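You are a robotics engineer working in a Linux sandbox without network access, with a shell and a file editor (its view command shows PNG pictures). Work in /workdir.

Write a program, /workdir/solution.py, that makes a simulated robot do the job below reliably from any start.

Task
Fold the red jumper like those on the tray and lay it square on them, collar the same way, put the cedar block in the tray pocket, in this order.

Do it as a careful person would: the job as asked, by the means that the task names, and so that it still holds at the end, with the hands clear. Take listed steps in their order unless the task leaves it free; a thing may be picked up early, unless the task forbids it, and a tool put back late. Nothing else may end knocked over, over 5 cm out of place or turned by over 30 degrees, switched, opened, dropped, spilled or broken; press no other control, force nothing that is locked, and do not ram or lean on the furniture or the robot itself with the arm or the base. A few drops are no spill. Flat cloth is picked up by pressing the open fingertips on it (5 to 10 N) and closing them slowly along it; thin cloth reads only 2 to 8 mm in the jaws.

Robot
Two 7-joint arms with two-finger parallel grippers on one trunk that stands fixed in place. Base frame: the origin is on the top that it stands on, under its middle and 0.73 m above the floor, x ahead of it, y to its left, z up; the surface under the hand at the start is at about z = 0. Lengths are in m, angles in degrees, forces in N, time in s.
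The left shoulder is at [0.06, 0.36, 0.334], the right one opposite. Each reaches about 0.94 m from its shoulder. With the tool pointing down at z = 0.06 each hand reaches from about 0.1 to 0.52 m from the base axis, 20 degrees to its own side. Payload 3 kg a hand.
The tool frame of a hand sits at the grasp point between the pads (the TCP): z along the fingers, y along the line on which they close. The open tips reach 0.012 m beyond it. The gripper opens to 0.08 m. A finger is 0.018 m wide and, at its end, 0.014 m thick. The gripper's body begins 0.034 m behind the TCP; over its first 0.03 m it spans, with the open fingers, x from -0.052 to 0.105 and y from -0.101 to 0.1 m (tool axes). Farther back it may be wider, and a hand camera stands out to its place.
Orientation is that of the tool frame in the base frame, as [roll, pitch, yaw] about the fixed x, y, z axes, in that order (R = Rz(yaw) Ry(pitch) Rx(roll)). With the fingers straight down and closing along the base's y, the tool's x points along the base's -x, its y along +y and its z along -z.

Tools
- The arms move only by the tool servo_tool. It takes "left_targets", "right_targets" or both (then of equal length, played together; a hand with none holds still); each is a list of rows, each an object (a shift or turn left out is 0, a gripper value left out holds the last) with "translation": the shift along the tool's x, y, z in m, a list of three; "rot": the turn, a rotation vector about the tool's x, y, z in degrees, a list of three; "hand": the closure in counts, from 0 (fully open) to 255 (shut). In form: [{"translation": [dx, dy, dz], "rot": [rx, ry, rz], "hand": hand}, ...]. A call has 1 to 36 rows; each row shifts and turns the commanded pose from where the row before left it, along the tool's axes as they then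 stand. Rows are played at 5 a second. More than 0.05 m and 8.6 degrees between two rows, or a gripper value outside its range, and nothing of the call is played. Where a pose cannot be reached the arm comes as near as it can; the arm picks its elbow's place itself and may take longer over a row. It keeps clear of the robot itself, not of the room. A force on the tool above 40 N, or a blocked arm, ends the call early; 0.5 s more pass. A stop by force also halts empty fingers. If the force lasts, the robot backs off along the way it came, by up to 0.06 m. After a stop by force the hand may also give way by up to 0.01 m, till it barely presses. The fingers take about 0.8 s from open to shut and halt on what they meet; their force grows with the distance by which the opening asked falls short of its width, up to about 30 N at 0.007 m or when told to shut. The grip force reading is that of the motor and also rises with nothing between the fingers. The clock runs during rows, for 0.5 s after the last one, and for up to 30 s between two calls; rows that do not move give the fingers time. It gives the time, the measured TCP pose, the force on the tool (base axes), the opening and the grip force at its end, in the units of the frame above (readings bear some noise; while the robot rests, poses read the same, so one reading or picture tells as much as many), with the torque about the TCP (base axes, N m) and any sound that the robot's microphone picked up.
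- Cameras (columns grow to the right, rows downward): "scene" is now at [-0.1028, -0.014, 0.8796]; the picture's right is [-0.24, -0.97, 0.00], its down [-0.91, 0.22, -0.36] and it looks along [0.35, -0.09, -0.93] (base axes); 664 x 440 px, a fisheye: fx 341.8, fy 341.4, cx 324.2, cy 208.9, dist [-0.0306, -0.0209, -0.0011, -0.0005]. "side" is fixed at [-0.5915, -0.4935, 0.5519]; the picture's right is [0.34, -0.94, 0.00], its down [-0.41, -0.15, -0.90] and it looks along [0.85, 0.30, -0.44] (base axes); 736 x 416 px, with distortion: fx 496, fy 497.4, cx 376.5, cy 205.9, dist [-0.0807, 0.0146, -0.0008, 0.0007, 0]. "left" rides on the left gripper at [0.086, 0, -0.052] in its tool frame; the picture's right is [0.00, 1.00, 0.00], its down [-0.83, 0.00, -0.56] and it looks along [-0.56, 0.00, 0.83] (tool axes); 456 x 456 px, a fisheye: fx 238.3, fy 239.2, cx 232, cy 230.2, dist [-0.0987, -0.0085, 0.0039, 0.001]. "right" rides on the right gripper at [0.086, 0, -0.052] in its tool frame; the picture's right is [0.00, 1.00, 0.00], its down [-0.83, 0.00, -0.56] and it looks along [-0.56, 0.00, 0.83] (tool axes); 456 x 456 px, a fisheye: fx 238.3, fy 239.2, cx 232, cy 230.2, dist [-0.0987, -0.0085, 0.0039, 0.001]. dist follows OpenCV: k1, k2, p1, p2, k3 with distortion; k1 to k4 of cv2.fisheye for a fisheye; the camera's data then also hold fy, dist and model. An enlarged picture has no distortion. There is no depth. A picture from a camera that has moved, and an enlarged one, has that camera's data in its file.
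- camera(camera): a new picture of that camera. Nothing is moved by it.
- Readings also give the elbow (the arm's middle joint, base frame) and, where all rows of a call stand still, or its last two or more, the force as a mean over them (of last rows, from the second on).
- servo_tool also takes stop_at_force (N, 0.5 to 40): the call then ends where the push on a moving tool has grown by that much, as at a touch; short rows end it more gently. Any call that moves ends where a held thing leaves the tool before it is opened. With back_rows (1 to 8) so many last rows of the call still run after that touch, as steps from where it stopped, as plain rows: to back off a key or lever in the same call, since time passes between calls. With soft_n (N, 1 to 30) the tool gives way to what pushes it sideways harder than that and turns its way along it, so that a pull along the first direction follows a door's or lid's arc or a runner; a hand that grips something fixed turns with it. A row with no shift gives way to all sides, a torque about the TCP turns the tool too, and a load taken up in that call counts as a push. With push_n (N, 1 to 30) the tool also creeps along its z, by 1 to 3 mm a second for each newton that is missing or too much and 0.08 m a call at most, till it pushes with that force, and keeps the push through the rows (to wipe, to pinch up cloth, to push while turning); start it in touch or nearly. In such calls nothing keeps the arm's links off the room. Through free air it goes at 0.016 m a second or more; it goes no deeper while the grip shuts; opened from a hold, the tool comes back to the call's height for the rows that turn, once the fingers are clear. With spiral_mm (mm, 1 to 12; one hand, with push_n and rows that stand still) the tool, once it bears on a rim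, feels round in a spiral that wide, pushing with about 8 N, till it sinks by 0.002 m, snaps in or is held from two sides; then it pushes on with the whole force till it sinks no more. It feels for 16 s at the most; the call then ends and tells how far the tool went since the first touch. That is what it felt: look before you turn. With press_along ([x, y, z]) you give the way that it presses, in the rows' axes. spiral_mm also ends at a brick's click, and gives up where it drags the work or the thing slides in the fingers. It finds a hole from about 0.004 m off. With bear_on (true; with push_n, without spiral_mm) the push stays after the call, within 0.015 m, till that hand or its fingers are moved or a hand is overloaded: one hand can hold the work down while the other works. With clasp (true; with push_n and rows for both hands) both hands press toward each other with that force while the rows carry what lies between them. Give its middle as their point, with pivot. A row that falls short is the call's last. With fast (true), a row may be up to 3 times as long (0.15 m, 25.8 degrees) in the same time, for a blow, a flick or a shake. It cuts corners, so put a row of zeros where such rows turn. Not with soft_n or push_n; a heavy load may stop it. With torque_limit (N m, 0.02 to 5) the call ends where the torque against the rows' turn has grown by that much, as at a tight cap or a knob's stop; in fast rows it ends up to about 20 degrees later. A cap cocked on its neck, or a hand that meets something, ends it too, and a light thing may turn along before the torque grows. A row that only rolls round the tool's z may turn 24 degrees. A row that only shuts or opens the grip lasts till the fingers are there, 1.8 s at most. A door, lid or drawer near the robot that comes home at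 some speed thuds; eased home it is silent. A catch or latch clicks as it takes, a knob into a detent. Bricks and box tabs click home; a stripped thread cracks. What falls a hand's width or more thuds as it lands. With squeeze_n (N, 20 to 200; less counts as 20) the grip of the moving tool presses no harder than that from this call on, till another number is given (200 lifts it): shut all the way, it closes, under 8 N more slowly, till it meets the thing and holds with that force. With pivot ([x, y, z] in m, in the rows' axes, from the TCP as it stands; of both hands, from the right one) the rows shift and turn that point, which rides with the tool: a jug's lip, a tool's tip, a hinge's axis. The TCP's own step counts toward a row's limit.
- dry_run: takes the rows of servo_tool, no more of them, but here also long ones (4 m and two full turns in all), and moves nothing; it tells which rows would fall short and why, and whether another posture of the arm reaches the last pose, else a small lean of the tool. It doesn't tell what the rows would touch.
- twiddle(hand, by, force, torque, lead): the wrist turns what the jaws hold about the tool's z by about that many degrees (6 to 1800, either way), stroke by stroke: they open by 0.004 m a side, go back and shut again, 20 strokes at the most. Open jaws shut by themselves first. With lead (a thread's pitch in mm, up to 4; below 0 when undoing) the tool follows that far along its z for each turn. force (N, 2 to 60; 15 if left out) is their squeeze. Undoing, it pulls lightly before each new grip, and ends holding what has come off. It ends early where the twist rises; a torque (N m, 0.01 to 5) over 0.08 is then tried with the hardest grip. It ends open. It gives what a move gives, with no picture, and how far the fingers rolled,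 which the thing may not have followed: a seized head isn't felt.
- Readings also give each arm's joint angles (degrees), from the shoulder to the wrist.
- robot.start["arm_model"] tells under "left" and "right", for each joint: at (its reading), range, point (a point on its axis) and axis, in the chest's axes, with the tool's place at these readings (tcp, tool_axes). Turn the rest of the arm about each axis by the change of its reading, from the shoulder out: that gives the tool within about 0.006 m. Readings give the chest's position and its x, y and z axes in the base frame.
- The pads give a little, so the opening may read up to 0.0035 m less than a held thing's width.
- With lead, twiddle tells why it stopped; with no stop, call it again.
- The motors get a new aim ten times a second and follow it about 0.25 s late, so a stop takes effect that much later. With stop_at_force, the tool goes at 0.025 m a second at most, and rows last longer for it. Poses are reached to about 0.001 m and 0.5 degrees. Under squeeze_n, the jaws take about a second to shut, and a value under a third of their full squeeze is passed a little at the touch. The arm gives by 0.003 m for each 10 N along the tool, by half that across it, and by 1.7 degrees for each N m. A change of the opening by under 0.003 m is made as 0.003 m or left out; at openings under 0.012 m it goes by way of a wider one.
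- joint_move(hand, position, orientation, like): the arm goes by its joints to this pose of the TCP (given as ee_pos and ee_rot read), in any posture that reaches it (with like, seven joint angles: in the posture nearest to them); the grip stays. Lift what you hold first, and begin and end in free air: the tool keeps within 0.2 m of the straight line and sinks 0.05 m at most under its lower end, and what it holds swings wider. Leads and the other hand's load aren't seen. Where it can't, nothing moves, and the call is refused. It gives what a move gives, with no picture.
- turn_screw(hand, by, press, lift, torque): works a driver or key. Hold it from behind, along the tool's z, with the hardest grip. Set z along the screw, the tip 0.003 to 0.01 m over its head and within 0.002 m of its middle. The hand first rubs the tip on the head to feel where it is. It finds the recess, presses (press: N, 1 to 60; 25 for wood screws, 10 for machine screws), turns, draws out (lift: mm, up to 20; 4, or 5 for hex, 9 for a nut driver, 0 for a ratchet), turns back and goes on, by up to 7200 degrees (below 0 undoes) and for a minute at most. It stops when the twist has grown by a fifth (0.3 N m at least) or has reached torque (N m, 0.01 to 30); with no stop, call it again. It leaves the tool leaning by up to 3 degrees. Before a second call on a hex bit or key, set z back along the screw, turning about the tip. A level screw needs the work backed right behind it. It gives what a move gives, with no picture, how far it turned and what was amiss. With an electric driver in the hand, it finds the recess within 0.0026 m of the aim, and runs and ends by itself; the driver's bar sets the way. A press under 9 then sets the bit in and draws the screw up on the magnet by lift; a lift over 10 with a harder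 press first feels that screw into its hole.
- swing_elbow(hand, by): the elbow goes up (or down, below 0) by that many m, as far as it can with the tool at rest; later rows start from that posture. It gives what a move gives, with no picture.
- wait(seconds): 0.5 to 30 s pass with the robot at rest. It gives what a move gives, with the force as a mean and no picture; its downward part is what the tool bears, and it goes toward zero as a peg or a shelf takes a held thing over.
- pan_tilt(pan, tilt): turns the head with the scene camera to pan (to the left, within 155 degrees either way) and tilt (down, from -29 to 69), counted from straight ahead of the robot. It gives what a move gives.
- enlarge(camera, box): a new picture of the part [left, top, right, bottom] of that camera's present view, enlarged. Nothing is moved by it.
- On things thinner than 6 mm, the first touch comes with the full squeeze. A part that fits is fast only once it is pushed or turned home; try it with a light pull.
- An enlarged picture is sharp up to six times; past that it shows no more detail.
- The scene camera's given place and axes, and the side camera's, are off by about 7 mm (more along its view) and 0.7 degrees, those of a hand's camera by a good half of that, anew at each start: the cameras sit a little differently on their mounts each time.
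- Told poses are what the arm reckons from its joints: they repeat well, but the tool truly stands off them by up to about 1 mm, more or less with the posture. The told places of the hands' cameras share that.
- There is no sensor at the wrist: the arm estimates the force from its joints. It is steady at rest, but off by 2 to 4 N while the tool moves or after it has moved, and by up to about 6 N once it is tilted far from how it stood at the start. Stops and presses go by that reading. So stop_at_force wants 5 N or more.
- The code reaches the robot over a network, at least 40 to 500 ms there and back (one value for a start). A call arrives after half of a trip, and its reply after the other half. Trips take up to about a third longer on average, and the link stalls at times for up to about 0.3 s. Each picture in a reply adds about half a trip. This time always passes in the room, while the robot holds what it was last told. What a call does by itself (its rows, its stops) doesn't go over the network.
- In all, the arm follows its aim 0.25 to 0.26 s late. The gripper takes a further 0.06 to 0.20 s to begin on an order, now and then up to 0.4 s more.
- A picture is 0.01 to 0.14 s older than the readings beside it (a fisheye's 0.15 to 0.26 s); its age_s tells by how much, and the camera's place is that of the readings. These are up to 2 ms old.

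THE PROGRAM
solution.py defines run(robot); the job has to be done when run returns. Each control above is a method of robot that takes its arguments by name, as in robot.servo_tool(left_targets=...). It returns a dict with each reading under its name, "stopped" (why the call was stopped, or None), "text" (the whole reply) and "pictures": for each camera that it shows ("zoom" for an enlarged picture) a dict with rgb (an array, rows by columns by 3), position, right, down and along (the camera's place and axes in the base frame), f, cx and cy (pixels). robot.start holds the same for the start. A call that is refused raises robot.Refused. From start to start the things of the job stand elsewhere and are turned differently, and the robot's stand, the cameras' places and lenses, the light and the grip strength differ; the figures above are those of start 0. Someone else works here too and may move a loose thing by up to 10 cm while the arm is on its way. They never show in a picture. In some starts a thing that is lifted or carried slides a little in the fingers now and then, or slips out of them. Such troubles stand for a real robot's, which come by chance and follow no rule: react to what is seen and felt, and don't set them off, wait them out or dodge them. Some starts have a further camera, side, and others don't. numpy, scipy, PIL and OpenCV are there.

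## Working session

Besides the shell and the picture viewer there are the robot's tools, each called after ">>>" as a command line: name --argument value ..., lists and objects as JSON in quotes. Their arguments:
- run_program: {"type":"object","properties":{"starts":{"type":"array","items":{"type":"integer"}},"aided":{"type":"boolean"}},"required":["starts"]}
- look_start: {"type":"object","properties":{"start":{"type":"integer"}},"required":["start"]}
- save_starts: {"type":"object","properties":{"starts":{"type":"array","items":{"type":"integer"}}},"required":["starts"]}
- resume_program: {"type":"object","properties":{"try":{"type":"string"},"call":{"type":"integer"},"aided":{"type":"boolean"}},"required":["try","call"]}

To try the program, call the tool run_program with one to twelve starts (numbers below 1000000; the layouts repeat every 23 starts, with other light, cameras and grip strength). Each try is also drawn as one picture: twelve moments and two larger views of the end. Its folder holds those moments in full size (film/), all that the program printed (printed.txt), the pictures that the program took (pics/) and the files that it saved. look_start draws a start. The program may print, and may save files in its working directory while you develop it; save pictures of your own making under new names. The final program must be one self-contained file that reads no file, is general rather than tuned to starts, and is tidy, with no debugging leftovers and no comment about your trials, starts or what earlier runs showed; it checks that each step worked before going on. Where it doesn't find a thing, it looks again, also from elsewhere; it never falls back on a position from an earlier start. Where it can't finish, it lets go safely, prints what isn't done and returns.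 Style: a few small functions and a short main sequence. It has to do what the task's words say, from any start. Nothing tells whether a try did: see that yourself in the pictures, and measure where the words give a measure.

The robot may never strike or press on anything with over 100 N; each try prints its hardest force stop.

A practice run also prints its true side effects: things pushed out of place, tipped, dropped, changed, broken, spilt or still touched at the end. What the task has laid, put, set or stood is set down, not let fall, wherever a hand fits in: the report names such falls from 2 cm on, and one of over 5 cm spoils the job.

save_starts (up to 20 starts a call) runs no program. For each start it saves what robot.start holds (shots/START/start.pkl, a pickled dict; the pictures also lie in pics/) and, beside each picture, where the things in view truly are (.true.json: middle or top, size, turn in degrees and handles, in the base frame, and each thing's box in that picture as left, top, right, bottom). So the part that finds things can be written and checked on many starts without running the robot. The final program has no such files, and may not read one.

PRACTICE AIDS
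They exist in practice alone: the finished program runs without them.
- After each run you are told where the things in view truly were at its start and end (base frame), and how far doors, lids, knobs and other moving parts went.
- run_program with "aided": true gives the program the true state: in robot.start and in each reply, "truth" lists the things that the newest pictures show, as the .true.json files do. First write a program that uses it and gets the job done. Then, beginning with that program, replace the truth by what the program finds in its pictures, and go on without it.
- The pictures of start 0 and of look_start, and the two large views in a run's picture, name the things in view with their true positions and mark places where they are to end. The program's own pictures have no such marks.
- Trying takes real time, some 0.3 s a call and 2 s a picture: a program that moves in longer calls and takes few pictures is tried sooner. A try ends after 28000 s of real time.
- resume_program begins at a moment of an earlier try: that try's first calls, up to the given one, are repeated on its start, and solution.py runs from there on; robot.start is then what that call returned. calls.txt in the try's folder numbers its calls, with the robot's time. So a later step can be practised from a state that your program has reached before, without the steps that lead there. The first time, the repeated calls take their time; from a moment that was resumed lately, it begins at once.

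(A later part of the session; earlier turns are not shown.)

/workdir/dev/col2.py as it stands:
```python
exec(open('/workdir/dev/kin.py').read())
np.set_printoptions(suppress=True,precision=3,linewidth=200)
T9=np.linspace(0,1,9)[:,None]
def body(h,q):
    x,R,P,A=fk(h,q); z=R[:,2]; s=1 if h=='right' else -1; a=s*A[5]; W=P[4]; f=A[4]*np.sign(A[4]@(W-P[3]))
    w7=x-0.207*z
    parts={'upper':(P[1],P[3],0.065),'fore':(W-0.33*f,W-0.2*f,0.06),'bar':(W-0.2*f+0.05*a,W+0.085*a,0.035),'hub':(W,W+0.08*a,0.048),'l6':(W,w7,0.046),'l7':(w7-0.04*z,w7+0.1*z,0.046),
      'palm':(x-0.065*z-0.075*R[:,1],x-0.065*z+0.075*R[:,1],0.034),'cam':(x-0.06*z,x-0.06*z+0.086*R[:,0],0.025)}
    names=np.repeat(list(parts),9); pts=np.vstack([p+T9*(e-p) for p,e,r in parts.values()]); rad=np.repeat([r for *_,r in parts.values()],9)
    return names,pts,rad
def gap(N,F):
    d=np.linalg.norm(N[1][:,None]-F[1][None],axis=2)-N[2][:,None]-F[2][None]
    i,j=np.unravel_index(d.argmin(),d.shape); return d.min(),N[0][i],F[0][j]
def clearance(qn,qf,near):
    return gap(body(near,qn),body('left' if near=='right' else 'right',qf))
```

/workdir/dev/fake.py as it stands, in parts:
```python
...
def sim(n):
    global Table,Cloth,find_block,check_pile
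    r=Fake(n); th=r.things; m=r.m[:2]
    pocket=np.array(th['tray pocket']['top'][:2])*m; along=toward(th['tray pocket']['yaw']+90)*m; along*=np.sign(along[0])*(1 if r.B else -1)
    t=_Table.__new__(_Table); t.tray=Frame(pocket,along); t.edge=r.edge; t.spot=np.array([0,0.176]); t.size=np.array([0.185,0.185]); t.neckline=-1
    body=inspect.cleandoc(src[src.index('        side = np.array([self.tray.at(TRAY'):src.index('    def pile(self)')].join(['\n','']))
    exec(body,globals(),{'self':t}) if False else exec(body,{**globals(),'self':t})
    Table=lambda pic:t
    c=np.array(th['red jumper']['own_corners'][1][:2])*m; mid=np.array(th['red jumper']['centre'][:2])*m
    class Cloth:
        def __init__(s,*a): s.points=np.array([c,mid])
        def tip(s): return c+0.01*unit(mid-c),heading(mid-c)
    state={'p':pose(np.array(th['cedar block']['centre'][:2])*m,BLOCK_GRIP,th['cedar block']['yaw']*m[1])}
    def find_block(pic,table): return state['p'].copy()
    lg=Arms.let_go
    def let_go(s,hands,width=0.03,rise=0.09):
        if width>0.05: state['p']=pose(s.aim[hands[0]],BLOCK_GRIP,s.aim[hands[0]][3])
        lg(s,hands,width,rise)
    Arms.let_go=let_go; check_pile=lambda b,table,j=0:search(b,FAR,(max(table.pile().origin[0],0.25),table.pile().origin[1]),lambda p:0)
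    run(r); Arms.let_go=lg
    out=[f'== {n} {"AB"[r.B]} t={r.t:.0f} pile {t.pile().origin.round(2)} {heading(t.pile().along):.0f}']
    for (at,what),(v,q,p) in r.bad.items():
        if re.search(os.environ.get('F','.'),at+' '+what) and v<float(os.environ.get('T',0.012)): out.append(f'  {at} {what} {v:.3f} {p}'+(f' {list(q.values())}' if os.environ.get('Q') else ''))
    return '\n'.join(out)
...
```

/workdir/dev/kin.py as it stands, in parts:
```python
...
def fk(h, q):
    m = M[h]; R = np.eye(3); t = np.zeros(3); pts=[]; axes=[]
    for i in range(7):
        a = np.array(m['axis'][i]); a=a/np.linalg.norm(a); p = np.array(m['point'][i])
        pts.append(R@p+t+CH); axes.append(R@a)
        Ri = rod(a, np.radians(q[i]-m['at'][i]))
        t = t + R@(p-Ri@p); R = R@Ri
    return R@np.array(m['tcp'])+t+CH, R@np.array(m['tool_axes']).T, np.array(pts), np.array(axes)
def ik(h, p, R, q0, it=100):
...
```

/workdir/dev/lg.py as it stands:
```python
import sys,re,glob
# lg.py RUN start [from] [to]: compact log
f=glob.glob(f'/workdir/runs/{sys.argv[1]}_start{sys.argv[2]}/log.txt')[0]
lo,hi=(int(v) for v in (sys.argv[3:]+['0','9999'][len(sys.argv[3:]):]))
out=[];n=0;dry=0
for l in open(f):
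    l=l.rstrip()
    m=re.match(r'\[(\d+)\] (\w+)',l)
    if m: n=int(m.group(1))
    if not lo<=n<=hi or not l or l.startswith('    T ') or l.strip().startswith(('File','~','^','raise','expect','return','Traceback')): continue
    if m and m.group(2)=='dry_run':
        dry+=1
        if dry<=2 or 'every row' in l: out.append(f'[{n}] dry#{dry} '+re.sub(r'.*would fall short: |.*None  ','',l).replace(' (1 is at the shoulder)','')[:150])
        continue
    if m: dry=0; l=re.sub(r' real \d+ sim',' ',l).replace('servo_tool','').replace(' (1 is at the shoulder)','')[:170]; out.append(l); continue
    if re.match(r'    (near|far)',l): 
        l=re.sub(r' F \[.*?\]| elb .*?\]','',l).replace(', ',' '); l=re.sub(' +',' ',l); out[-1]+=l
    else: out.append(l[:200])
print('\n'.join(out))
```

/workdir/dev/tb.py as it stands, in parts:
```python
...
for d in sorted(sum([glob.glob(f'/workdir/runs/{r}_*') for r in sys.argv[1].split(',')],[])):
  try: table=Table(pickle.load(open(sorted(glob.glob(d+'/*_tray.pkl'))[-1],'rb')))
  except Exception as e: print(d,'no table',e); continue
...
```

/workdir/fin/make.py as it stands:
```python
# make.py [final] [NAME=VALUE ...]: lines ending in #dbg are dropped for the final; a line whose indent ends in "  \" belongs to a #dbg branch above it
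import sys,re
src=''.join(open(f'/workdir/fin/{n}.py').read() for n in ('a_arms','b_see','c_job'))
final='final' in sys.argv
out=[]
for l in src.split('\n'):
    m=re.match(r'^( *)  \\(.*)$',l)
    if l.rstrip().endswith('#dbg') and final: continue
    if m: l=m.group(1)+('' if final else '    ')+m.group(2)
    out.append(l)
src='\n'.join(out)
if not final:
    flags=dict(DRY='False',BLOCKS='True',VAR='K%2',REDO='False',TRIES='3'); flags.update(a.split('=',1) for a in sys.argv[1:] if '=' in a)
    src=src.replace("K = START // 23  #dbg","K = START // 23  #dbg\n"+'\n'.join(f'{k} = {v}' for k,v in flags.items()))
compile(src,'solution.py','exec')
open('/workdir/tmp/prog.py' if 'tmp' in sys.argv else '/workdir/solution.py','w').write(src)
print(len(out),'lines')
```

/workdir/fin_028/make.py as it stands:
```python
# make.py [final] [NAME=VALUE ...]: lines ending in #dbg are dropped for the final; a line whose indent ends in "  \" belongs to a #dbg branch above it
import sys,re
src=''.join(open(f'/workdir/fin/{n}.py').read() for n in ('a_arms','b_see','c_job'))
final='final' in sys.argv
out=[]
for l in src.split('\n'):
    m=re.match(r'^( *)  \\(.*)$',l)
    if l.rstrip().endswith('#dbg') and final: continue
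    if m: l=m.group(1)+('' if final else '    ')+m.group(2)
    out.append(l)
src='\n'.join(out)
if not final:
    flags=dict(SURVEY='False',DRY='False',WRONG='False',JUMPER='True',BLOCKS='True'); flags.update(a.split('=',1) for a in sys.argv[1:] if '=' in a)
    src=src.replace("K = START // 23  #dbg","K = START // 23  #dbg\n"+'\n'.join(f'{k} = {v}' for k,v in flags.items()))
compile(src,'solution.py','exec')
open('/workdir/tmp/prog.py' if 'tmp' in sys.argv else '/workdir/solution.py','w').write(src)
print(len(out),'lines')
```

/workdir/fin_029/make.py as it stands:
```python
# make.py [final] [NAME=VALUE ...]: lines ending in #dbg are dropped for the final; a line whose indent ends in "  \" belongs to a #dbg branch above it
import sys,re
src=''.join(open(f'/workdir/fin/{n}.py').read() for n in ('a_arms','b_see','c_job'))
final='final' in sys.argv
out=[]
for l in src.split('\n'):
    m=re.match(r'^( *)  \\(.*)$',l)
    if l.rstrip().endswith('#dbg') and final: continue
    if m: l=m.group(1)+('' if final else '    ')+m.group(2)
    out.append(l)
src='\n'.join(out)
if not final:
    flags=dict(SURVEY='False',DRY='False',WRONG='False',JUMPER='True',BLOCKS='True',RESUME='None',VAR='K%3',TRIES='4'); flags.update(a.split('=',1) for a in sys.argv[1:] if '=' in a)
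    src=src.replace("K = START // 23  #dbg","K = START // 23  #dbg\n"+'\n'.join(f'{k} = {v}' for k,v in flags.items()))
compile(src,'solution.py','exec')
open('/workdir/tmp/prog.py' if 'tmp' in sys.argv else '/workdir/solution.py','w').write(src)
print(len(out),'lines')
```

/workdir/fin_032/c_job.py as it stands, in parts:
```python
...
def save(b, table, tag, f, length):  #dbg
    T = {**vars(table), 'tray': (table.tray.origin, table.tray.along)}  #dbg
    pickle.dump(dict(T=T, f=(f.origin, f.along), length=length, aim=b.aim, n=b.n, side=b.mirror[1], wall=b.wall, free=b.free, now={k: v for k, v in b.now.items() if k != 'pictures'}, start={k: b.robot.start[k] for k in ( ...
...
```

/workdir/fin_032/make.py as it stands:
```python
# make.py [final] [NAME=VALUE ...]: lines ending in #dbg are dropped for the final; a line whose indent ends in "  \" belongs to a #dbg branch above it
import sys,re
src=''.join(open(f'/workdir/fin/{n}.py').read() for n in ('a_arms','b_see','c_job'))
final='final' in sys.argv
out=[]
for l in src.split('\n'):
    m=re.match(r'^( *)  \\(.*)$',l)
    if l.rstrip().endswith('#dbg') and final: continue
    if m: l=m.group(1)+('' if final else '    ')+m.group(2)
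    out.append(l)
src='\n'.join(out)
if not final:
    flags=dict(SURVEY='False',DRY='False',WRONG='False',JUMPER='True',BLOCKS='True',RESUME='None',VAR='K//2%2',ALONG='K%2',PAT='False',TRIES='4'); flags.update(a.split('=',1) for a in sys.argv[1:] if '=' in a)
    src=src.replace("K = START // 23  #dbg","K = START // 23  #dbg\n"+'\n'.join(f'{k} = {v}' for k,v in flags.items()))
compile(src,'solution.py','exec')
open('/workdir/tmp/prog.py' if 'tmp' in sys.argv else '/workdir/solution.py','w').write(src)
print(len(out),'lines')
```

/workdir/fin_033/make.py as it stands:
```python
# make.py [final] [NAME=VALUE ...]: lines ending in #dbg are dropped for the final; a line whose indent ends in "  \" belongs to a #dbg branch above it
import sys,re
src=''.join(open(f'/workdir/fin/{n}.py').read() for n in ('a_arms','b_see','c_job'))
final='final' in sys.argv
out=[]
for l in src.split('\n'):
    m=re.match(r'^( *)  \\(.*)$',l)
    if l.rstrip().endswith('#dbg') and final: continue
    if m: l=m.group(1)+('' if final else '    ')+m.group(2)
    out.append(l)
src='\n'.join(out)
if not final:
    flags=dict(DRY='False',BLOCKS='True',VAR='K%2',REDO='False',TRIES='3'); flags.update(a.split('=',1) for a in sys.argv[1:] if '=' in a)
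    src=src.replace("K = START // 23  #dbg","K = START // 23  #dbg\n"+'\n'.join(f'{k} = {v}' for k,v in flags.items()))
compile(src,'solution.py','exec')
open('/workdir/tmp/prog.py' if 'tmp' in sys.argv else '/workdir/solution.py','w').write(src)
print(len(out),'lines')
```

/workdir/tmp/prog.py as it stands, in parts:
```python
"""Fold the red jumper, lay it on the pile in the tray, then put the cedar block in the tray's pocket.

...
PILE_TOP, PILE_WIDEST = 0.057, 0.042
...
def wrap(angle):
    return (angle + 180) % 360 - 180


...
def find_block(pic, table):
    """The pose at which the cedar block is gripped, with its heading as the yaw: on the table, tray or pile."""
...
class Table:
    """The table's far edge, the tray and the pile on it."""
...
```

```bash
cd /workdir; cat > dev/ns.py <<'E'
exec(open('/workdir/dev/col2.py').read())
def rotm(p):
    return (Rot.from_rotvec([p[5],-p[4],0],degrees=True)*Rot.from_euler('z',p[3],degrees=True)).as_matrix()@np.diag([-1.,1,-1])
def family(h,p,side,n=40,step=6):
    "null-space postures for mirrored pose p; near arm = left"
    x=np.array(p[:3],float); R=rotm(p); sh=np.array([0.06,0.36*side]); d=x[:2]-sh; sw=np.degrees(np.arctan2(d[1],d[0]))
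    q,e=ik(h,x,R,[-side*sw,90*(np.linalg.norm(d)-0.2-p[2]),0,120,0,55,side*(p[3]-sw)])
    out=[]
    for s in (1,-1):
        k=q.copy(); last=None; o=[]
        for _ in range(n):
            xx,RR,P,A=fk(h,k); J=np.vstack([np.cross(A,xx-P).T,A.T]); v=np.linalg.svd(J)[2][-1]
            v=v*np.sign(v@last) if last is not None else v*s; last=v
            k,e=ik(h,x,R,k+step*v,10)
            if e>1e-3: break
            o.append(k)
        out.append(o)
    return out[1][::-1]+[q]+out[0]
E
cat > tmp/c3.py <<'E'
exec(open('/workdir/dev/ns.py').read())
for lab,n,f,xl in (('A',(0.385,0.448),(0.39,0.322),2),('B',(0.38,0.335),(0.38,0.21),-6)):
  F=family('right',[*f,0.021,90,xl,22],-1); F=[min(F,key=lambda q:abs(q[4]-t)+0.1*abs(q[2])) for t in (-25,0,30)]
  print(lab,'far',[q.round().astype(int).tolist() for q in F])
  for ly in (12,3,-5,-12,-20):
    N=family('left',[*n,0.021,-90,xl,ly],1)
    print(' lean',ly)
    for q in N[::5]:
        if abs(q[4])<75: print('    ',q.round().astype(int),'elb',fk('left',q)[2][3].round(2),[round(float(clearance(q,k,'left')[0]),3) for k in F])
E
python3 tmp/c3.py
```

```text
A far [[44, 60, 22, 87, -24, 18, -16], [53, 57, 12, 88, -2, 16, -30], [67, 56, -2, 86, 29, 19, -50]]
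 lean 12
     [  25   24  -18  160   59   -6 -141] elb [0.25 0.3  0.59] [-0.058, -0.058, -0.058]
     [  24   22  -21  163   36   -7 -122] elb [0.25 0.31 0.6 ] [-0.039, -0.039, -0.039]
     [  26   22  -28  165   14   -7 -104] elb [0.24 0.31 0.6 ] [-0.004, -0.004, -0.019]
     [ 28  22 -36 165  -9  -7 -86] elb [0.24 0.32 0.6 ] [0.033, 0.026, -0.01]
     [ 28  23 -42 164 -32  -7 -68] elb [0.25 0.32 0.6 ] [0.05, 0.05, 0.019]
     [ 25  24 -43 161 -55  -6 -50] elb [0.25 0.33 0.6 ] [0.05, 0.05, 0.05]
 lean 3
     [  17   21  -15  157   72    2 -159] elb [0.25 0.33 0.6 ] [-0.006, -0.006, -0.006]
     [   2   19   -3  160   55   -3 -146] elb [0.24 0.36 0.61] [-0.02, -0.02, -0.02]
     [  -4   18   -1  163   33   -4 -128] elb [0.24 0.37 0.61] [-0.016, -0.016, -0.016]
     [  -5   18   -6  165    9   -5 -110] elb [0.23 0.38 0.61] [0.011, 0.011, 0.006]
     [ -5  18 -12 165 -14  -5 -92] elb [0.23 0.39 0.61] [0.045, 0.045, 0.013]
     [ -7  18 -15 163 -38  -4 -74] elb [0.23 0.4  0.61] [0.069, 0.069, 0.04]
     [-16  19 -11 159 -59  -2 -57] elb [0.23 0.42 0.61] [0.069, 0.069, 0.069]
     [-33  19   4 157 -74   3 -45] elb [0.22 0.45 0.61] [0.069, 0.069, 0.069]
 lean -5
     [  18   20  -21  156   74   12 -165] elb [0.24 0.33 0.61] [0.032, 0.032, 0.032]
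     [  -2   18   -3  158   65    7 -159] elb [0.24 0.37 0.61] [0.025, 0.025, 0.025]
     [ -19   18   12  160   50    2 -148] elb [0.23 0.4  0.61] [0.014, 0.014, 0.014]
     [ -30   18   18  163   29    0 -132] elb [0.22 0.42 0.61] [0.013, 0.013, 0.013]
     [ -36   18   18  164    6   -1 -115] elb [0.21 0.44 0.61] [0.031, 0.031, 0.031]
     [-40  18  16 163 -18  -1 -97] elb [0.21 0.46 0.61] [0.061, 0.061, 0.038]
     [-47  20  18 161 -41   1 -79] elb [0.2  0.48 0.6 ] [0.084, 0.084, 0.06]
     [-59  22  26 158 -61   5 -64] elb [0.19 0.5  0.6 ] [0.084, 0.084, 0.084]
     [-77  28  40 156 -75  13 -55] elb [0.16 0.55 0.58] [0.084, 0.084, 0.084]
 lean -12
     [  10   18  -18  156   71   19 -167] elb [0.23 0.36 0.61] [0.06, 0.06, 0.06]
     [ -11   17    1  157   63   13 -162] elb [0.23 0.39 0.61] [0.055, 0.055, 0.055]
     [ -30   17   18  159   51    9 -154] elb [0.22 0.42 0.61] [0.047, 0.047, 0.047]
     [ -46   19   30  161   34    5 -141] elb [0.21 0.45 0.61] [0.04, 0.04, 0.04]
     [ -56   20   34  162   11    4 -124] elb [0.2  0.48 0.61] [0.047, 0.047, 0.047]
     [ -62   22   35  162  -12    4 -107] elb [0.19 0.5  0.6 ] [0.068, 0.068, 0.058]
     [-69  25  36 161 -35   6 -90] elb [0.17 0.52 0.59] [0.095, 0.095, 0.072]
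     [-80  29  42 158 -56  11 -74] elb [0.15 0.56 0.58] [0.095, 0.095, 0.095]
     [-94  39  52 155 -73  21 -64] elb [0.11 0.6  0.55] [0.095, 0.095, 0.095]
 lean -20
     [  13   19  -27  154   71   30 -170] elb [0.24 0.36 0.61] [0.093, 0.093, 0.093]
     [  -7   17   -7  155   64   25 -167] elb [0.23 0.39 0.61] [0.091, 0.091, 0.091]
     [ -28   17   12  156   56   20 -162] elb [0.22 0.42 0.61] [0.086, 0.086, 0.086]
     [ -47   19   29  158   45   15 -154] elb [0.2  0.46 0.61] [0.079, 0.079, 0.079]
     [ -63   22   40  159   27   11 -141] elb [0.19 0.49 0.6 ] [0.073, 0.073, 0.073]
     [ -73   25   45  161    5   10 -125] elb [0.17 0.52 0.6 ] [0.078, 0.078, 0.078]
     [ -81   29   46  160  -18   10 -108] elb [0.15 0.55 0.58] [0.095, 0.095, 0.089]
     [-89  34  48 158 -41  14 -92] elb [0.13 0.58 0.56] [0.104, 0.104, 0.1]
     [-99  44  54 155 -61  22 -78] elb [0.09 0.62 0.53] [0.104, 0.104, 0.104]
B far [[24, 52, 33, 110, -26, 13, -22], [33, 47, 26, 112, 1, 11, -41], [47, 44, 14, 110, 31, 14, -63]]
 lean 12
     [  93   48  -60  155   74   36 -127] elb [0.12 0.09 0.52] [-0.051, -0.051, -0.051]
     [  80   34  -52  157   59   23 -118] elb [0.16 0.15 0.57] [-0.037, -0.037, -0.037]
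     [  68   26  -44  160   40   15 -105] elb [0.19 0.2  0.59] [-0.011, -0.011, -0.032]
     [ 56  21 -38 162  19  11 -90] elb [0.2  0.24 0.6 ] [0.02, 0.004, -0.034]
     [ 45  18 -32 162  -3  11 -74] elb [0.21 0.27 0.61] [0.049, 0.026, -0.015]
     [ 30  17 -23 161 -23  12 -60] elb [0.22 0.31 0.62] [0.049, 0.049, 0.011]
     [ 13  16 -10 160 -39  15 -49] elb [0.22 0.34 0.62] [0.049, 0.049, 0.033]
     [ -7  16   7 159 -50  18 -40] elb [0.22 0.37 0.62] [0.049, 0.049, 0.049]
     [-27  18  26 157 -60  23 -34] elb [0.23 0.41 0.61] [0.049, 0.049, 0.049]
     [-47  23  43 156 -69  30 -28] elb [0.22 0.45 0.6 ] [0.049, 0.049, 0.049]
 lean 3
     [  68   27  -46  158   63   21 -128] elb [0.19 0.2  0.59] [-0.019, -0.019, -0.019]
     [  52   21  -33  160   48   14 -118] elb [0.2  0.25 0.61] [-0.006, -0.006, -0.006]
     [  36   17  -22  162   30   10 -105] elb [0.21 0.29 0.61] [0.016, 0.016, -0.015]
     [ 22  16 -13 163  10   8 -90] elb [0.22 0.32 0.62] [0.045, 0.034, -0.008]
     [  8  15  -4 163 -11   8 -76] elb [0.22 0.34 0.62] [0.068, 0.055, 0.012]
     [ -8  16   6 162 -30  10 -62] elb [0.22 0.37 0.62] [0.068, 0.068, 0.038]
     [-25  17  20 160 -46  13 -51] elb [0.22 0.41 0.61] [0.068, 0.068, 0.062]
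     [-44  21  35 158 -59  19 -41] elb [0.22 0.45 0.6 ] [0.068, 0.068, 0.068]
     [-62  29  51 156 -71  28 -34] elb [0.21 0.5  0.59] [0.068, 0.068, 0.068]
 lean -5
     [  53   21  -37  158   65   21 -136] elb [0.21 0.25 0.6 ] [0.01, 0.01, 0.01]
     [  34   17  -20  159   54   15 -129] elb [0.22 0.29 0.61] [0.013, 0.013, 0.013]
     [  15   16   -4  161   40   11 -119] elb [0.22 0.32 0.62] [0.022, 0.022, 0.015]
     [  -2   15    9  163   23    8 -107] elb [0.22 0.35 0.62] [0.04, 0.04, 0.01]
     [-16  16  17 163   3   7 -92] elb [0.22 0.38 0.62] [0.067, 0.062, 0.018]
     [-28  17  24 163 -18   8 -77] elb [0.22 0.41 0.61] [0.082, 0.082, 0.04]
     [-42  20  32 161 -39  11 -62] elb [0.22 0.44 0.61] [0.082, 0.082, 0.068]
     [-57  26  42 159 -57  17 -49] elb [0.21 0.49 0.59] [0.082, 0.082, 0.082]
     [-72  35  54 157 -72  27 -40] elb [0.19 0.55 0.56] [0.082, 0.082, 0.082]
 lean -12
     [-81  43  57 156 -72  29 -46] elb [0.17 0.59 0.53] [0.093, 0.093, 0.093]
     [-68  31  48 159 -56  17 -56] elb [0.2  0.53 0.57] [0.093, 0.093, 0.093]
     [-56  25  41 161 -36  11 -70] elb [0.21 0.49 0.59] [0.093, 0.093, 0.078]
     [-46  21  37 163 -13   8 -87] elb [0.22 0.45 0.61] [0.093, 0.093, 0.052]
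     [ -36   19   34  163   10    8 -103] elb [0.22 0.42 0.61] [0.073, 0.073, 0.036]
     [ -23   17   26  162   30   10 -118] elb [0.22 0.39 0.62] [0.052, 0.052, 0.037]
     [  -5   16   12  160   46   13 -129] elb [0.22 0.36 0.62] [0.042, 0.042, 0.042]
     [  15   16   -6  159   56   17 -136] elb [0.22 0.33 0.62] [0.039, 0.039, 0.039]
     [  35   18  -24  157   65   22 -142] elb [0.22 0.29 0.61] [0.039, 0.039, 0.039]
     [  55   23  -42  156   73   30 -147] elb [0.21 0.25 0.6 ] [0.041, 0.041, 0.041]
 lean -20
     [-91  54  59 156 -73  34 -52] elb [0.13 0.64 0.48] [0.101, 0.101, 0.101]
     [-79  41  53 158 -57  21 -62] elb [0.17 0.59 0.54] [0.101, 0.101, 0.101]
     [-70  33  49 160 -36  13 -77] elb [0.19 0.54 0.57] [0.101, 0.101, 0.098]
     [-62  27  47 162 -13  10 -93] elb [0.2  0.5  0.59] [0.101, 0.101, 0.075]
     [ -54   24   46  162   10   10 -110] elb [0.21 0.47 0.6 ] [0.092, 0.092, 0.065]
     [ -43   20   40  161   32   12 -125] elb [0.22 0.44 0.61] [0.077, 0.077, 0.069]
     [ -26   17   27  159   48   17 -137] elb [0.22 0.4  0.61] [0.072, 0.072, 0.072]
     [  -6   16    9  158   58   21 -144] elb [0.23 0.36 0.62] [0.073, 0.073, 0.073]
     [  15   16  -10  157   65   26 -148] elb [0.22 0.33 0.61] [0.074, 0.074, 0.074]
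     [  36   19  -29  156   71   32 -152] elb [0.22 0.29 0.61] [0.076, 0.076, 0.076]
```

```bash
cd /workdir; python3 dev/lg.py 033 164 76 100 | grep -v "^ *T " | cut -c1-420; echo; python3 dev/lg.py 033 167 135 147 | grep -v "^ *T " | cut -c1-330; echo;  python3 dev/lg.py 033 157 28 48 | grep -v "^ *T " | cut -c1-330
```

```text
[76] joint_move  184.9 near [0.36 0.64 0.24] [0. 0. 0.] w 0.0302 q [-43 -16 0 151 0 45 -44]
[77] joint_move  187.6 far [ 0.32 -0.074 0.286] [ 0. -20. 0.] w 0.0304 q [30 -16 12 141 17 72 33]
cuff far [ 0.27  -0.075] [-0.341  0.063] 98.431 0.057
[79] joint_move  190.1 far [ 0.27 -0.078 0.166] [8. 0. 0.] w 0.0304 q [20 -18 38 164 21 33 30]
[80]   191.6 far [ 0.271 -0.078 0.077] [8. 0. 0.] w 0.0444 q [10 6 39 164 -19 13 58]
[81]   193.6 far [ 0.271 -0.078 0.072] [8. 0. 0.] w 0.0441 q [11 7 36 163 -23 12 61]
[82]   200.9 far [ 0.271 -0.077 0.072] [8. 0. 0.] w 0.0049 q [11 8 36 163 -23 11 61]
[83]   205.0  ['right hand out of reach, approached as far as the arm can: row 16 (row 16: the arm would meet the other arm; short by 0.028 m and 3.0 degrees)'] far [0.203 0.248 0.192] [ 92. -35. 0.] w 0.0048 q [28 40 48 100 5 63 -14]
STUCK 14 19
[84] swing_elbow  206.7  ['right hand out of reach, approached as far as the arm can: row 1'] far [0.202 0.248 0.192] [ 92. -35. 0.] w 0.0048 q [52 31 19 99 25 67 -27]
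[85]   207.8  ['right hand out of reach, approached as far as the arm can: row 1 (row 1: the arm would meet the other arm; short by 0.029 m and 4.0 degrees)'] far [0.202 0.248 0.192] [ 92. -35. 0.] w 0.0048 q [52 31 20 99 25 66 -26]
STUCK 0 5
[86] swing_elbow  208.9  ['right hand out of reach, approached as far as the arm can: row 1'] far [0.202 0.248 0.192] [ 92. -35. 0.] w 0.0048 q [52 31 20 99 25 66 -26]
[87]   210.0  ['right hand out of reach, approached as far as the arm can: row 1 (row 1: the arm would meet the other arm; short by 0.028 m and 3.0 degrees)'] far [0.202 0.248 0.192] [ 92. -35. 0.] w 0.0048 q [52 31 20 99 25 67 -26]
SHORT 0.085
TROUBLE ^^^^^^^^^^^^^^^^^^^^^^^^^^^^^^
    self.check(ways)
<run_path>.Trouble: a hand fell short
[88]   211.4 far [0.202 0.248 0.192] [ 83. -35. -0.] w 0.0347 q [52 31 20 99 25 66 -26]
[89]   212.9 near [0.36 0.64 0.24] [0. 0. 0.] w 0.0602 q [-43 -16 0 151 0 45 -43]
REDO
[90] joint_move  215.8 far [ 0.4 -0.28 0.24] [70. 0. 0.] w 0.0347 q [49 -34 -38 160 -27 51 -36]
[91] joint_move  217.9 near [0.363 0.4 0.372] [ 0. -20. 0.] w 0.0602 q [-12 -32 5 141 0 90 -8]
where [0.284 0.311] [0.256 0.538]
[93] joint_move  221.0 near [0.284 0.248 0.372] [-90. -20. 30.] w 0.0602 q [0 -39 31 144 -1 101 -70] ELBOWBACK
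[95] joint_move  226.3 near [0.284 0.374 0.371] [ 90. -35. -22.] w 0.0602 q [6 -35 -18 145 7 107 84]
end [0.252 0.64 ] [0.244 0.526] -57.239 [0.157 0.275 0.282 0.633]
[97] joint_move  229.7 near [0.244 0.526 0.11 ] [123. 11. -37.] w 0.0602 q [-53 -6 -5 166 35 53 36]
[98]   231.3 near [0.243 0.526 0.018] [123. 19. -29.] w 0.0452 q [-51 14 -1 164 68 36 2]
[99]   233.4 near [0.245 0.524 0.017] [123. 19. -29.] w 0.0452 q [-51 15 -1 164 70 35 1]
[100]   234.7 stopped in row 2 (left hand): the force on the tool passed its limit at 40 N (the readings are from after the near [0.246 0.525 0.017] [123. 19. -29.] w 0.044 q [-51 15 0 164 71 35 0]

[135] joint_move  320.5 far [ 0.4 -0.28 0.239] [70. 0. 0.] w 0.0798 q [-23 -34 39 160 27 51 -77]
[136] joint_move  322.6 near [0.363 0.4 0.372] [ 0. -20. 0.] w 0.075 q [-12 -32 5 141 0 90 -8]
where [ 0.3   -0.119] [0.214 0.256]
[138] joint_move REFUSED it found no way there; nothing moved
[139]   326.8  ['left hand out of reach, approached as far as the arm can: row 11 (row 11: the arm would meet the other arm; short by 0.027 m and 4.0 degrees)'] near [ 0.313 -0.064 0.373] [-90. -0. 20.] w 0.075 q [19 -1 41 111 -3 86 -11]
STUCK 9 14
[140] swing_elbow  327.9  ['left hand out of reach, approached as far as the arm can: row 1'] near [ 0.313 -0.064 0.373] [-90. -0. 20.] w 0.075 q [19 -1 41 111 -3 86 -11]
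[141]   329.0  ['left hand out of reach, approached as far as the arm can: row 1 (row 1: the arm would meet the other arm; short by 0.027 m and 4.0 degrees)'] near [ 0.313 -0.064 0.373] [-90. -0. 20.] w 0.075 q [19 -1 41 111 -3 86 -11]
STUCK 0 5
[142] swing_elbow  330.2  ['left hand out of reach, approached as far as the arm can: row 1'] near [ 0.313 -0.064 0.373] [-90. -0. 20.] w 0.075 q [19 -1 41 111 -3 86 -11]
[143]   331.3  ['left hand out of reach, approached as far as the arm can: row 1 (row 1: the arm would meet the other arm; short by 0.036 m and 6.0 degrees)'] near [ 0.313 -0.064 0.373] [-90. -0. 20.] w 0.075 q [19 -1 41 111 -3 86 -11]
SHORT 0.118
TROUBLE ^^^^^^^^^^^^^^^^^^^^^^^^^^^^^^
    self.check(ways)
<run_path>.Trouble: a hand fell short
[144]   332.4 far [ 0.4 -0.28 0.24] [70. 0. 0.] w 0.0798 q [-23 -34 39 160 27 51 -77]
[145]   333.6 near [ 0.313 -0.064 0.373] [-72. -4. 16.] w 0.0801 q [19 -1 41 111 -3 86 -11]
GAVE UP ^^
    self.check(ways)
<run_path>.Trouble: a hand fell short

[28] joint_move  52.6 far [ 0.4 -0.279 0.24 ] [70. 0. 0.] w 0.08 q [-23 -34 39 160 27 51 -77]
[29] joint_move  54.6 near [0.363 0.399 0.372] [ 0. -20. 0.] w 0.0563 q [-12 -32 5 141 0 90 -8]
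where [0.218 0.592] [0.186 0.216]
[31] joint_move  59.0 near [0.25 0.537 0.372] [-90. -31. -9.] w 0.0563 q [-64 -36 24 143 -2 100 -137]
[33] joint_move  64.4 near [0.25 0.663 0.372] [ 90. -0. -20.] w 0.0563 q [-46 -25 -15 135 4 86 31]
end [0.124 0.648] [0.12  0.652] -2.236 [0.257 0.52  0.114 0.649]
[35] joint_move  67.6 near [0.122 0.649 0.109] [ -2. -20. -7.] w 0.0563 q [-39 -8 -35 165 -34 40 -46]
[36]   69.2 near [0.122 0.65 0.02 ] [ -2. -18. -0.] w 0.0451 q [-37 18 -38 164 -41 10 -34]
[37]   71.1 near [0.12 0.65 0.015] [ -2. -18. -0.] w 0.0451 q [-36 20 -38 164 -42 8 -33]
[38]   77.9 near [0.12 0.65 0.014] [ -2. -18. -0.] w 0.0032 q [-36 20 -38 164 -42 8 -33]
[39]   83.4 stopped in row 24 (left hand): the force on the tool passed its limit at 40 N (the readings are from after the near [0.383 0.32 0.716] [-120. 5. -3.] w 0.0029 q [-2 -24 5 83 2 120 -92]
SHORT 0.159
TROUBLE ^^^^^^^^^^^^^^^^^^^^^^^^^^^^^^^^^^^^^^^^^^^^^^^^
<run_path>.Trouble: stopped in row 24 (left hand): the force on the tool passed its limit at 40 N (the readings are from after the stop); the commanded pose is now the measured one
[40]   89.2 near [0.367 0.176 0.78 ] [-80. 5. -3.] w 0.0029 q [0 -13 21 60 7 126 -54]
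hang yaw -80.0 neck off -56.694 length 0.762 held 1
[42]   94.3 near [0.366 0.666 0.421] [-80. 0. 0.] w 0.0029 q [-12 -27 -28 129 -13 75 -114]
[43] joint_move  97.9 far [0.346 0.257 0.241] [90. -0. -5.] w 0.08 q [70 31 -6 88 1 66 -25]
cuff [0.334 0.201] beyond -0.054 79.313
[45] joint_move  99.9 far [0.335 0.201 0.109] [79. 0. 0.] w 0.08 q [78 32 -15 110 12 39 -23]
[46]   101.3 far [0.334 0.201 0.018] [79. 0. 0.] w 0.0499 q [75 42 -10 108 14 31 -25]
[47]   103.2 far [0.334 0.201 0.014] [79. 0. 0.] w 0.0499 q [75 43 -10 108 14 31 -25]
[48]   110.4 far [0.335 0.202 0.014] [79. 0. 0.] w 0.0038 q [74 43 -10 108 14 31 -25]
```

```bash
cd /workdir; python3 dev/lg.py 033 146 135 207 | grep -v "^ *T \|joint_move\|^NOT\|~~\|\^\^\|raise \|Trouble: the cedar" | cut -c1-250 | uniq -c | head -80; grep -n "^block\|chosen\|^table" runs/033_start146/log.txt | head -8
```

```text
      1 [136]   324.7 far [ 0.297 -0.068 0.342] [ 90. -0. -20.] w 0.0799 q [40 -21 15 137 -7 80 -34]
      1 [137]   326.0 near [0.36 0.64 0.24] [0. 0. 0.] w 0.0751 q [-44 -16 0 151 0 45 -43]
      1 [138] pan_tilt  327.7
      1 block 0 []
      1 block 0.006 []
      1 block 0.097 []
      1 block 0 []
      1 block 0.006 []
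      1 block 0.097 []
      1 block 0 []
      1 block 0.006 []
      1 block 0.097 []
      1 block 0 []
      1 block 0.006 []
      1 block 0.097 []
      1 TROUBLE )
      1 [147]   340.2 far [ 0.38 -0.087 0.342] [ 90. -0. -20.] w 0.0799 q [23 -15 22 131 -9 77 -43]
      1 [148]   341.4 near [0.36 0.64 0.24] [0. 0. 0.] w 0.0799 q [-43 -16 0 151 0 45 -43]
      1 block 0 []
      1 block 0.006 []
      1 block 0.097 []
      1 block 0 []
      1 block 0.006 []
      1 block 0.097 []
      1 block 0 []
      1 block 0.006 []
      1 block 0.097 []
      1 block 0 []
      1 block 0.006 []
      1 block 0.097 []
      1 TROUBLE )
      1 [157]   354.1 far [ 0.38 -0.087 0.342] [ 90. -0. -20.] w 0.0799 q [23 -15 22 131 -9 77 -43]
      1 [158]   355.0 near [0.36 0.64 0.24] [0. 0. 0.] w 0.0799 q [-43 -16 0 151 0 45 -43]
      1 block 0 []
      1 block 0.006 []
      1 block 0.097 []
      1 block 0 []
      1 block 0.006 []
      1 block 0.097 []
      1 block 0 [[  0.009   0.352  -0.244 180.   ]]
      1 [167] dry#1 ['every row is in reach']
      1 chosen near [  0.352  -0.244   0.018 -90.    -10.     30.   ]
      1 [168]   371.2 near [ 0.352 -0.244 0.079] [-90. -10. 30.] w 0.0799 q [64 65 2 51 -5 96 -23]
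      1 block 0 []
      1 block 0.006 []
      1 block 0.097 []
      1 block true [ 0.37  -0.351  0.011] -42.0
      1 [170]   373.1 near [ 0.352 -0.244 0.043] [-90. -10. 30.] w 0.0799 q [64 70 2 48 -5 94 -24]
      1 [171]   375.2 stopped in row 6 (left hand): the force on the tool changed by as much as was asked; the commanded pose now li near [ 0.352 -0.244 0.024] [-90. -10. 30.] w 0.0799 q [64 72 2 47 -6 93 -23]
      1 [172]   376.5 near [ 0.353 -0.243 0.039] [-90. -10. 30.] w 0.0799 q [64 70 2 47 -6 94 -23]
      1 [173]   377.8 near [ 0.356 -0.245 0.043] [-90. -10. 30.] w 0.0799 q [64 70 2 47 -6 94 -24]
      1 [174]   379.7 stopped in row 6 (left hand): the force on the tool changed by as much as was asked; the commanded pose now li near [ 0.357 -0.245 0.024] [-90. -10. 30.] w 0.0799 q [64 73 2 44 -6 94 -24]
      1 [175]   380.9 near [ 0.357 -0.244 0.039] [-90. -10. 30.] w 0.0799 q [64 70 2 47 -6 94 -24]
      1 [176]   382.2 near [ 0.347 -0.244 0.043] [-90. -10. 30.] w 0.0799 q [64 68 3 50 -6 93 -23]
      1 [177]   383.9 stopped in row 5 (left hand): the force on the tool changed by as much as was asked; the commanded pose now li near [ 0.348 -0.244 0.031] [-90. -10. 30.] w 0.0799 q [64 70 3 49 -6 93 -23]
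      1 [178]   385.3 near [ 0.346 -0.244 0.046] [-90. -10. 30.] w 0.0799 q [64 68 3 50 -6 93 -22]
      1 TROUBLE "solution.py", line 933, in pocket_block
      1     park_block(b, table, block)
      1     lean = take_block(b, table, hand, block, (0, 15, -15, 30, -30, 40, -40, 90), range(0, 45, 5))
      1 <run_path>.Trouble: the fingers landed on the block
      1 [179]   386.2 far [ 0.28 -0.66 0.3 ] [0. 0. 0.] w 0.0799 q [-26 -32 -27 152 -16 58 -40]
      1 [180]   387.2 near [ 0.346 -0.244 0.046] [-90. -10. 30.] w 0.0799 q [64 68 3 50 -6 93 -22]
      1 [181]   389.8 near [ 0.349 -0.243 0.2 ] [-61. 0. 0.] w 0.0799 q [64 29 1 98 0 53 4]
      1 block 0 []
      1 block 0.006 []
      1 block 0.097 []
      1 block 0 []
      1 block 0.006 []
      1 block 0.097 []
      1 block 0 []
      1 block 0.006 []
      1 block 0.097 []
      1 block 0 [[  0.011   0.372  -0.364 138.013]]
      1 [193] dry#1 ['every row is in reach']
      1 chosen near [   0.372   -0.364    0.018 -131.987    0.       0.   ]
      1 [194]   415.4 near [ 0.374 -0.364 0.079] [-132. 0. 0.] w 0.0799 q [61 66 11 52 -12 63 -61]
      1 block 0 [[  0.007   0.37   -0.348 138.013]]
      1 block true [ 0.37  -0.351  0.011] -42.0
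      1 [196]   417.1 near [ 0.369 -0.347 0.043] [-132. 0. 0.] w 0.0799 q [60 64 11 61 -12 56 -60]
      1 [197]   419.1 near [ 0.37 -0.348 0.018] [-132. 0. 0.] w 0.0799 q [60 68 11 57 -12 56 -61]
16:table 0.423 rim -0.017 pile [ 0.295 -0.131] [-1.     0.031] [0.179 0.185]
20:block 0 [[ 0.003  0.346  0.05  35.538]]
26:chosen near [ 0.346  0.05   0.018 35.538 -0.     0.   ]
30:block 0 [[ 0.006  0.338  0.052 35.538]]
31:block true [0.339 0.055 0.011] 35.0
41:chosen near [  0.368  -0.35    0.018 -42.334  -0.      0.   ]
212:table 0.729 rim -0.018 pile [ 0.296 -0.131] [-0.999  0.042] [0.179 0.182]
295:block 0 []
```

```bash
cd /workdir; ls runs/033_start146/*.pkl | xargs -n1 basename | tr '\n' ' '; python3 - <<'E'
import pickle,numpy as np,glob
from PIL import Image
fs=sorted(glob.glob('runs/033_start146/*blockview.pkl'))+sorted(glob.glob('runs/033_start146/*tray*.pkl'))
sel=[fs[i] for i in (1,2,3,4,11,-2,-1)]
m=Image.new('RGB',(456*4,456*2))
for i,f in enumerate(sel):
    p=pickle.load(open(f,'rb')); m.paste(Image.fromarray(p['rgb']),(456*(i%4),456*(i//4))); print(f,np.round(p['position'],2))
m.resize((1368,684)).save('tmp/m.png')
E
```

```text
005_side.pkl 009_tray.pkl 011_blockview.pkl 016_block.pkl 028_scene.pkl 031_where.pkl 033_heap.pkl 035_heap.pkl 041_hangscene.pkl 044_trail.pkl 052_T.pkl 058_Tlay.pkl 059_Tzoom.pkl 068_open.pkl 074_hem.pkl 077_cuffview.pkl 084_peel.pkl 090_cuffview.pkl 096_peel.pkl 102_tray2.pkl 105_two.pkl 115_carry.pkl 117_over.pkl 119_down.pkl 126_final.pkl 127_finalzoom.pkl 128_end.pkl 133_final.pkl 134_finalzoom.pkl 135_end.pkl 140_blockview.pkl 142_blockview.pkl 144_blockview.pkl 146_blockview.pkl 150_blockview.pkl 152_blockview.pkl 154_blockview.pkl 156_blockview.pkl 160_blockview.pkl 162_blockview.pkl 164_blockview.pkl 169_block.pkl 184_blockview.pkl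 186_blockview.pkl 188_blockview.pkl 190_blockview.pkl 195_block.pkl 207_blockview.pkl runs/033_start146/140_blockview.pkl [ 0.38 -0.35  0.42]
runs/033_start146/142_blockview.pkl [ 0.46 -0.3   0.42]
runs/033_start146/144_blockview.pkl [ 0.39 -0.56  0.41]
runs/033_start146/146_blockview.pkl [ 0.38 -0.15  0.42]
runs/033_start146/164_blockview.pkl [ 0.39 -0.56  0.41]
runs/033_start146/009_tray.pkl [ 0.27 -0.    0.42]
runs/033_start146/102_tray2.pkl [ 0.3  -0.13  0.42]
```

View /workdir/tmp/m.png

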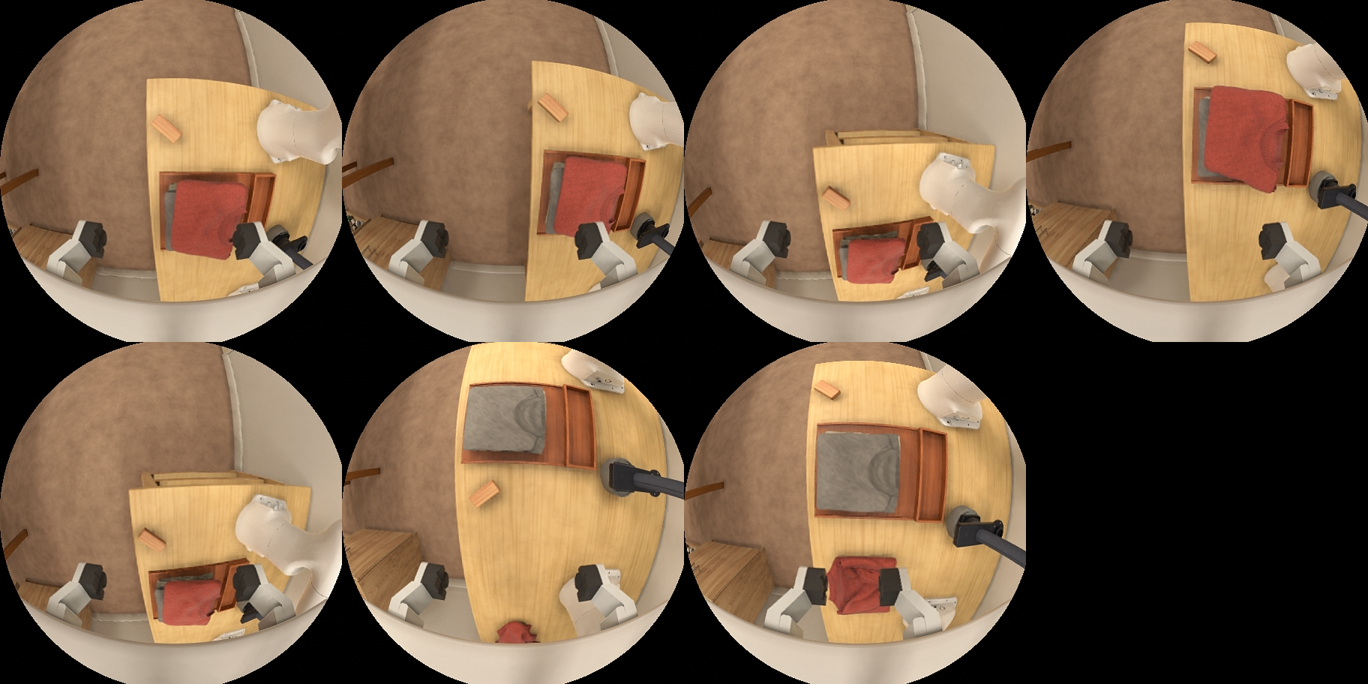

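```bash
cd /workdir; cat > dev/t10.py <<'E'
# regression of Table and find_block on stored hand-camera pictures
import os,sys,glob,pickle
os.chdir('/workdir/tmp'); src=open('/workdir/tmp/prog.py').read()
for a in sys.argv[2:]:
    x,y=a.split('=>'); assert x in src,x; src=src.replace(x,y)
exec(compile(src,'prog','exec')); log=lambda *a:None
def one(d):
    out=[]; fs=sorted(glob.glob(d+'/*_tray.pkl')); t0=None
    for f in fs+sorted(glob.glob(d+'/*_tray2.pkl')):
        p=pickle.load(open(f,'rb'))
        try: t=Table(p)
        except Trouble as e: out.append(f'{f[14:]} TABLE {e}'); continue
        if t0 is None: t0=t
        g=p['all'].get('tray pocket'); 
        e=np.linalg.norm(t.tray.origin-g['top'][:2]) if g and 'top' in g else 0
        if abs(t.edge-t0.edge)>0.015 or e>0.012 or np.abs(t.size-0.182).max()>0.012: out.append(f'{f[14:]} edge {t.edge:.3f} {t0.edge:.3f} pocket err {e:.3f} size {t.size.round(3)}')
    n=0
    if t0 is None: return out,0
    two=sorted(glob.glob(d+'/*_two.pkl'))
    for f in sorted(glob.glob(d+'/*_block*.pkl')):
        p=pickle.load(open(f,'rb')); g=p['all'].get('cedar block'); n+=1
        t0.top=PILE_TOP+0.04*bool(two and f>two[0])
        try:
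            k=find_block(p,t0)
            if g is None: out.append(f'{f[14:]} found w/o truth {k[:3].round(3)}') if p['all'] else 0
            elif np.linalg.norm(k[:2]-g['centre'][:2])>0.014 or abs(wrap(2*(k[3]-g['yaw']))/2)>8: out.append(f'{f[14:]} err {(k[:2]-g["centre"][:2]).round(3)} {wrap(2*(k[3]-g["yaw"]))/2:.0f}')
        except Trouble as e:
            if g is not None: out.append(f'{f[14:]} MISS {g["centre"].round(2)} cam {p["position"].round(2)}')
    return out,n
import multiprocessing as mp
D=[d for r in sys.argv[1].split(',') for d in sorted(glob.glob(f'/workdir/runs/{r}_start*'))]
with mp.get_context('fork').Pool(2) as pool:
    N=0
    for o,n in pool.imap(one,D):
        N+=n
        for l in o: print(l)
print(N,'block pictures')
E
export OMP_NUM_THREADS=1; python3 fin/make.py tmp; time python3 dev/t10.py 029,032,033 2>&1 | tail -30; echo NEW; python3 dev/t10.py 029,032,033 '        red, yellow, light = [c - np=>        sample &= g > np.percentile(g[sample], 90) - 0.35
        red, yellow, light = [c - np' 2>&1 | tail -30
```

```text
986 lines
029_start2/010_tray.pkl edge 0.461 0.461 pocket err 0.011 size [0.169 0.178]
029_start26/008_tray.pkl edge 0.467 0.467 pocket err 0.013 size [0.171 0.179]
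029_start84/015_block.pkl err [ 0.001 -0.016] -0
032_start100/016_block.pkl err [-0.002 -0.015] -4
032_start42/031_block.pkl err [-0.005 -0.018] 0
032_start67/036_block.pkl MISS [0.02 0.15 0.01] cam [0.05 0.24 0.17]
033_start146/102_tray2.pkl edge 0.729 0.423 pocket err 0.006 size [0.179 0.182]
033_start146/140_blockview.pkl MISS [ 0.37 -0.35  0.01] cam [ 0.38 -0.35  0.42]
033_start146/142_blockview.pkl MISS [ 0.37 -0.35  0.01] cam [ 0.46 -0.3   0.42]
033_start146/144_blockview.pkl MISS [ 0.37 -0.35  0.01] cam [ 0.39 -0.56  0.41]
033_start146/146_blockview.pkl MISS [ 0.37 -0.35  0.01] cam [ 0.38 -0.15  0.42]
033_start146/150_blockview.pkl MISS [ 0.37 -0.35  0.01] cam [ 0.38 -0.35  0.42]
033_start146/152_blockview.pkl MISS [ 0.37 -0.35  0.01] cam [ 0.46 -0.3   0.42]
033_start146/154_blockview.pkl MISS [ 0.37 -0.35  0.01] cam [ 0.39 -0.56  0.41]
033_start146/156_blockview.pkl MISS [ 0.37 -0.35  0.01] cam [ 0.38 -0.15  0.42]
033_start146/160_blockview.pkl MISS [ 0.37 -0.35  0.01] cam [ 0.38 -0.35  0.42]
033_start146/162_blockview.pkl MISS [ 0.37 -0.35  0.01] cam [ 0.46 -0.3   0.42]
033_start146/164_blockview.pkl err [-0.018  0.107] 42
033_start146/169_block.pkl MISS [ 0.37 -0.35  0.01] cam [ 0.36 -0.19  0.17]
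033_start146/184_blockview.pkl MISS [ 0.37 -0.35  0.01] cam [ 0.38 -0.35  0.42]
033_start146/186_blockview.pkl MISS [ 0.37 -0.35  0.01] cam [ 0.46 -0.3   0.42]
033_start146/188_blockview.pkl MISS [ 0.37 -0.35  0.01] cam [ 0.39 -0.56  0.41]
033_start167/102_tray2.pkl edge 0.793 0.473 pocket err 0.004 size [0.179 0.182]
146 block pictures
NEW
029_start2/010_tray.pkl edge 0.463 0.463 pocket err 0.011 size [0.169 0.178]
029_start26/008_tray.pkl edge 0.467 0.467 pocket err 0.013 size [0.171 0.179]
029_start84/015_block.pkl err [ 0.    -0.016] -0
032_start100/016_block.pkl err [-0.001 -0.015] -2
032_start42/031_block.pkl err [-0.005 -0.019] 0
032_start67/036_block.pkl MISS [0.02 0.15 0.01] cam [0.05 0.24 0.17]
033_start146/144_blockview.pkl MISS [ 0.37 -0.35  0.01] cam [ 0.39 -0.56  0.41]
033_start146/154_blockview.pkl err [-0.025  0.108] 42
033_start146/164_blockview.pkl MISS [ 0.37 -0.35  0.01] cam [ 0.39 -0.56  0.41]
033_start146/169_block.pkl MISS [ 0.37 -0.35  0.01] cam [ 0.36 -0.19  0.17]
033_start146/188_blockview.pkl MISS [ 0.37 -0.35  0.01] cam [ 0.39 -0.56  0.41]
146 block pictures
real	0m17.354s
user	0m26.009s
sys	0m5.049s
```

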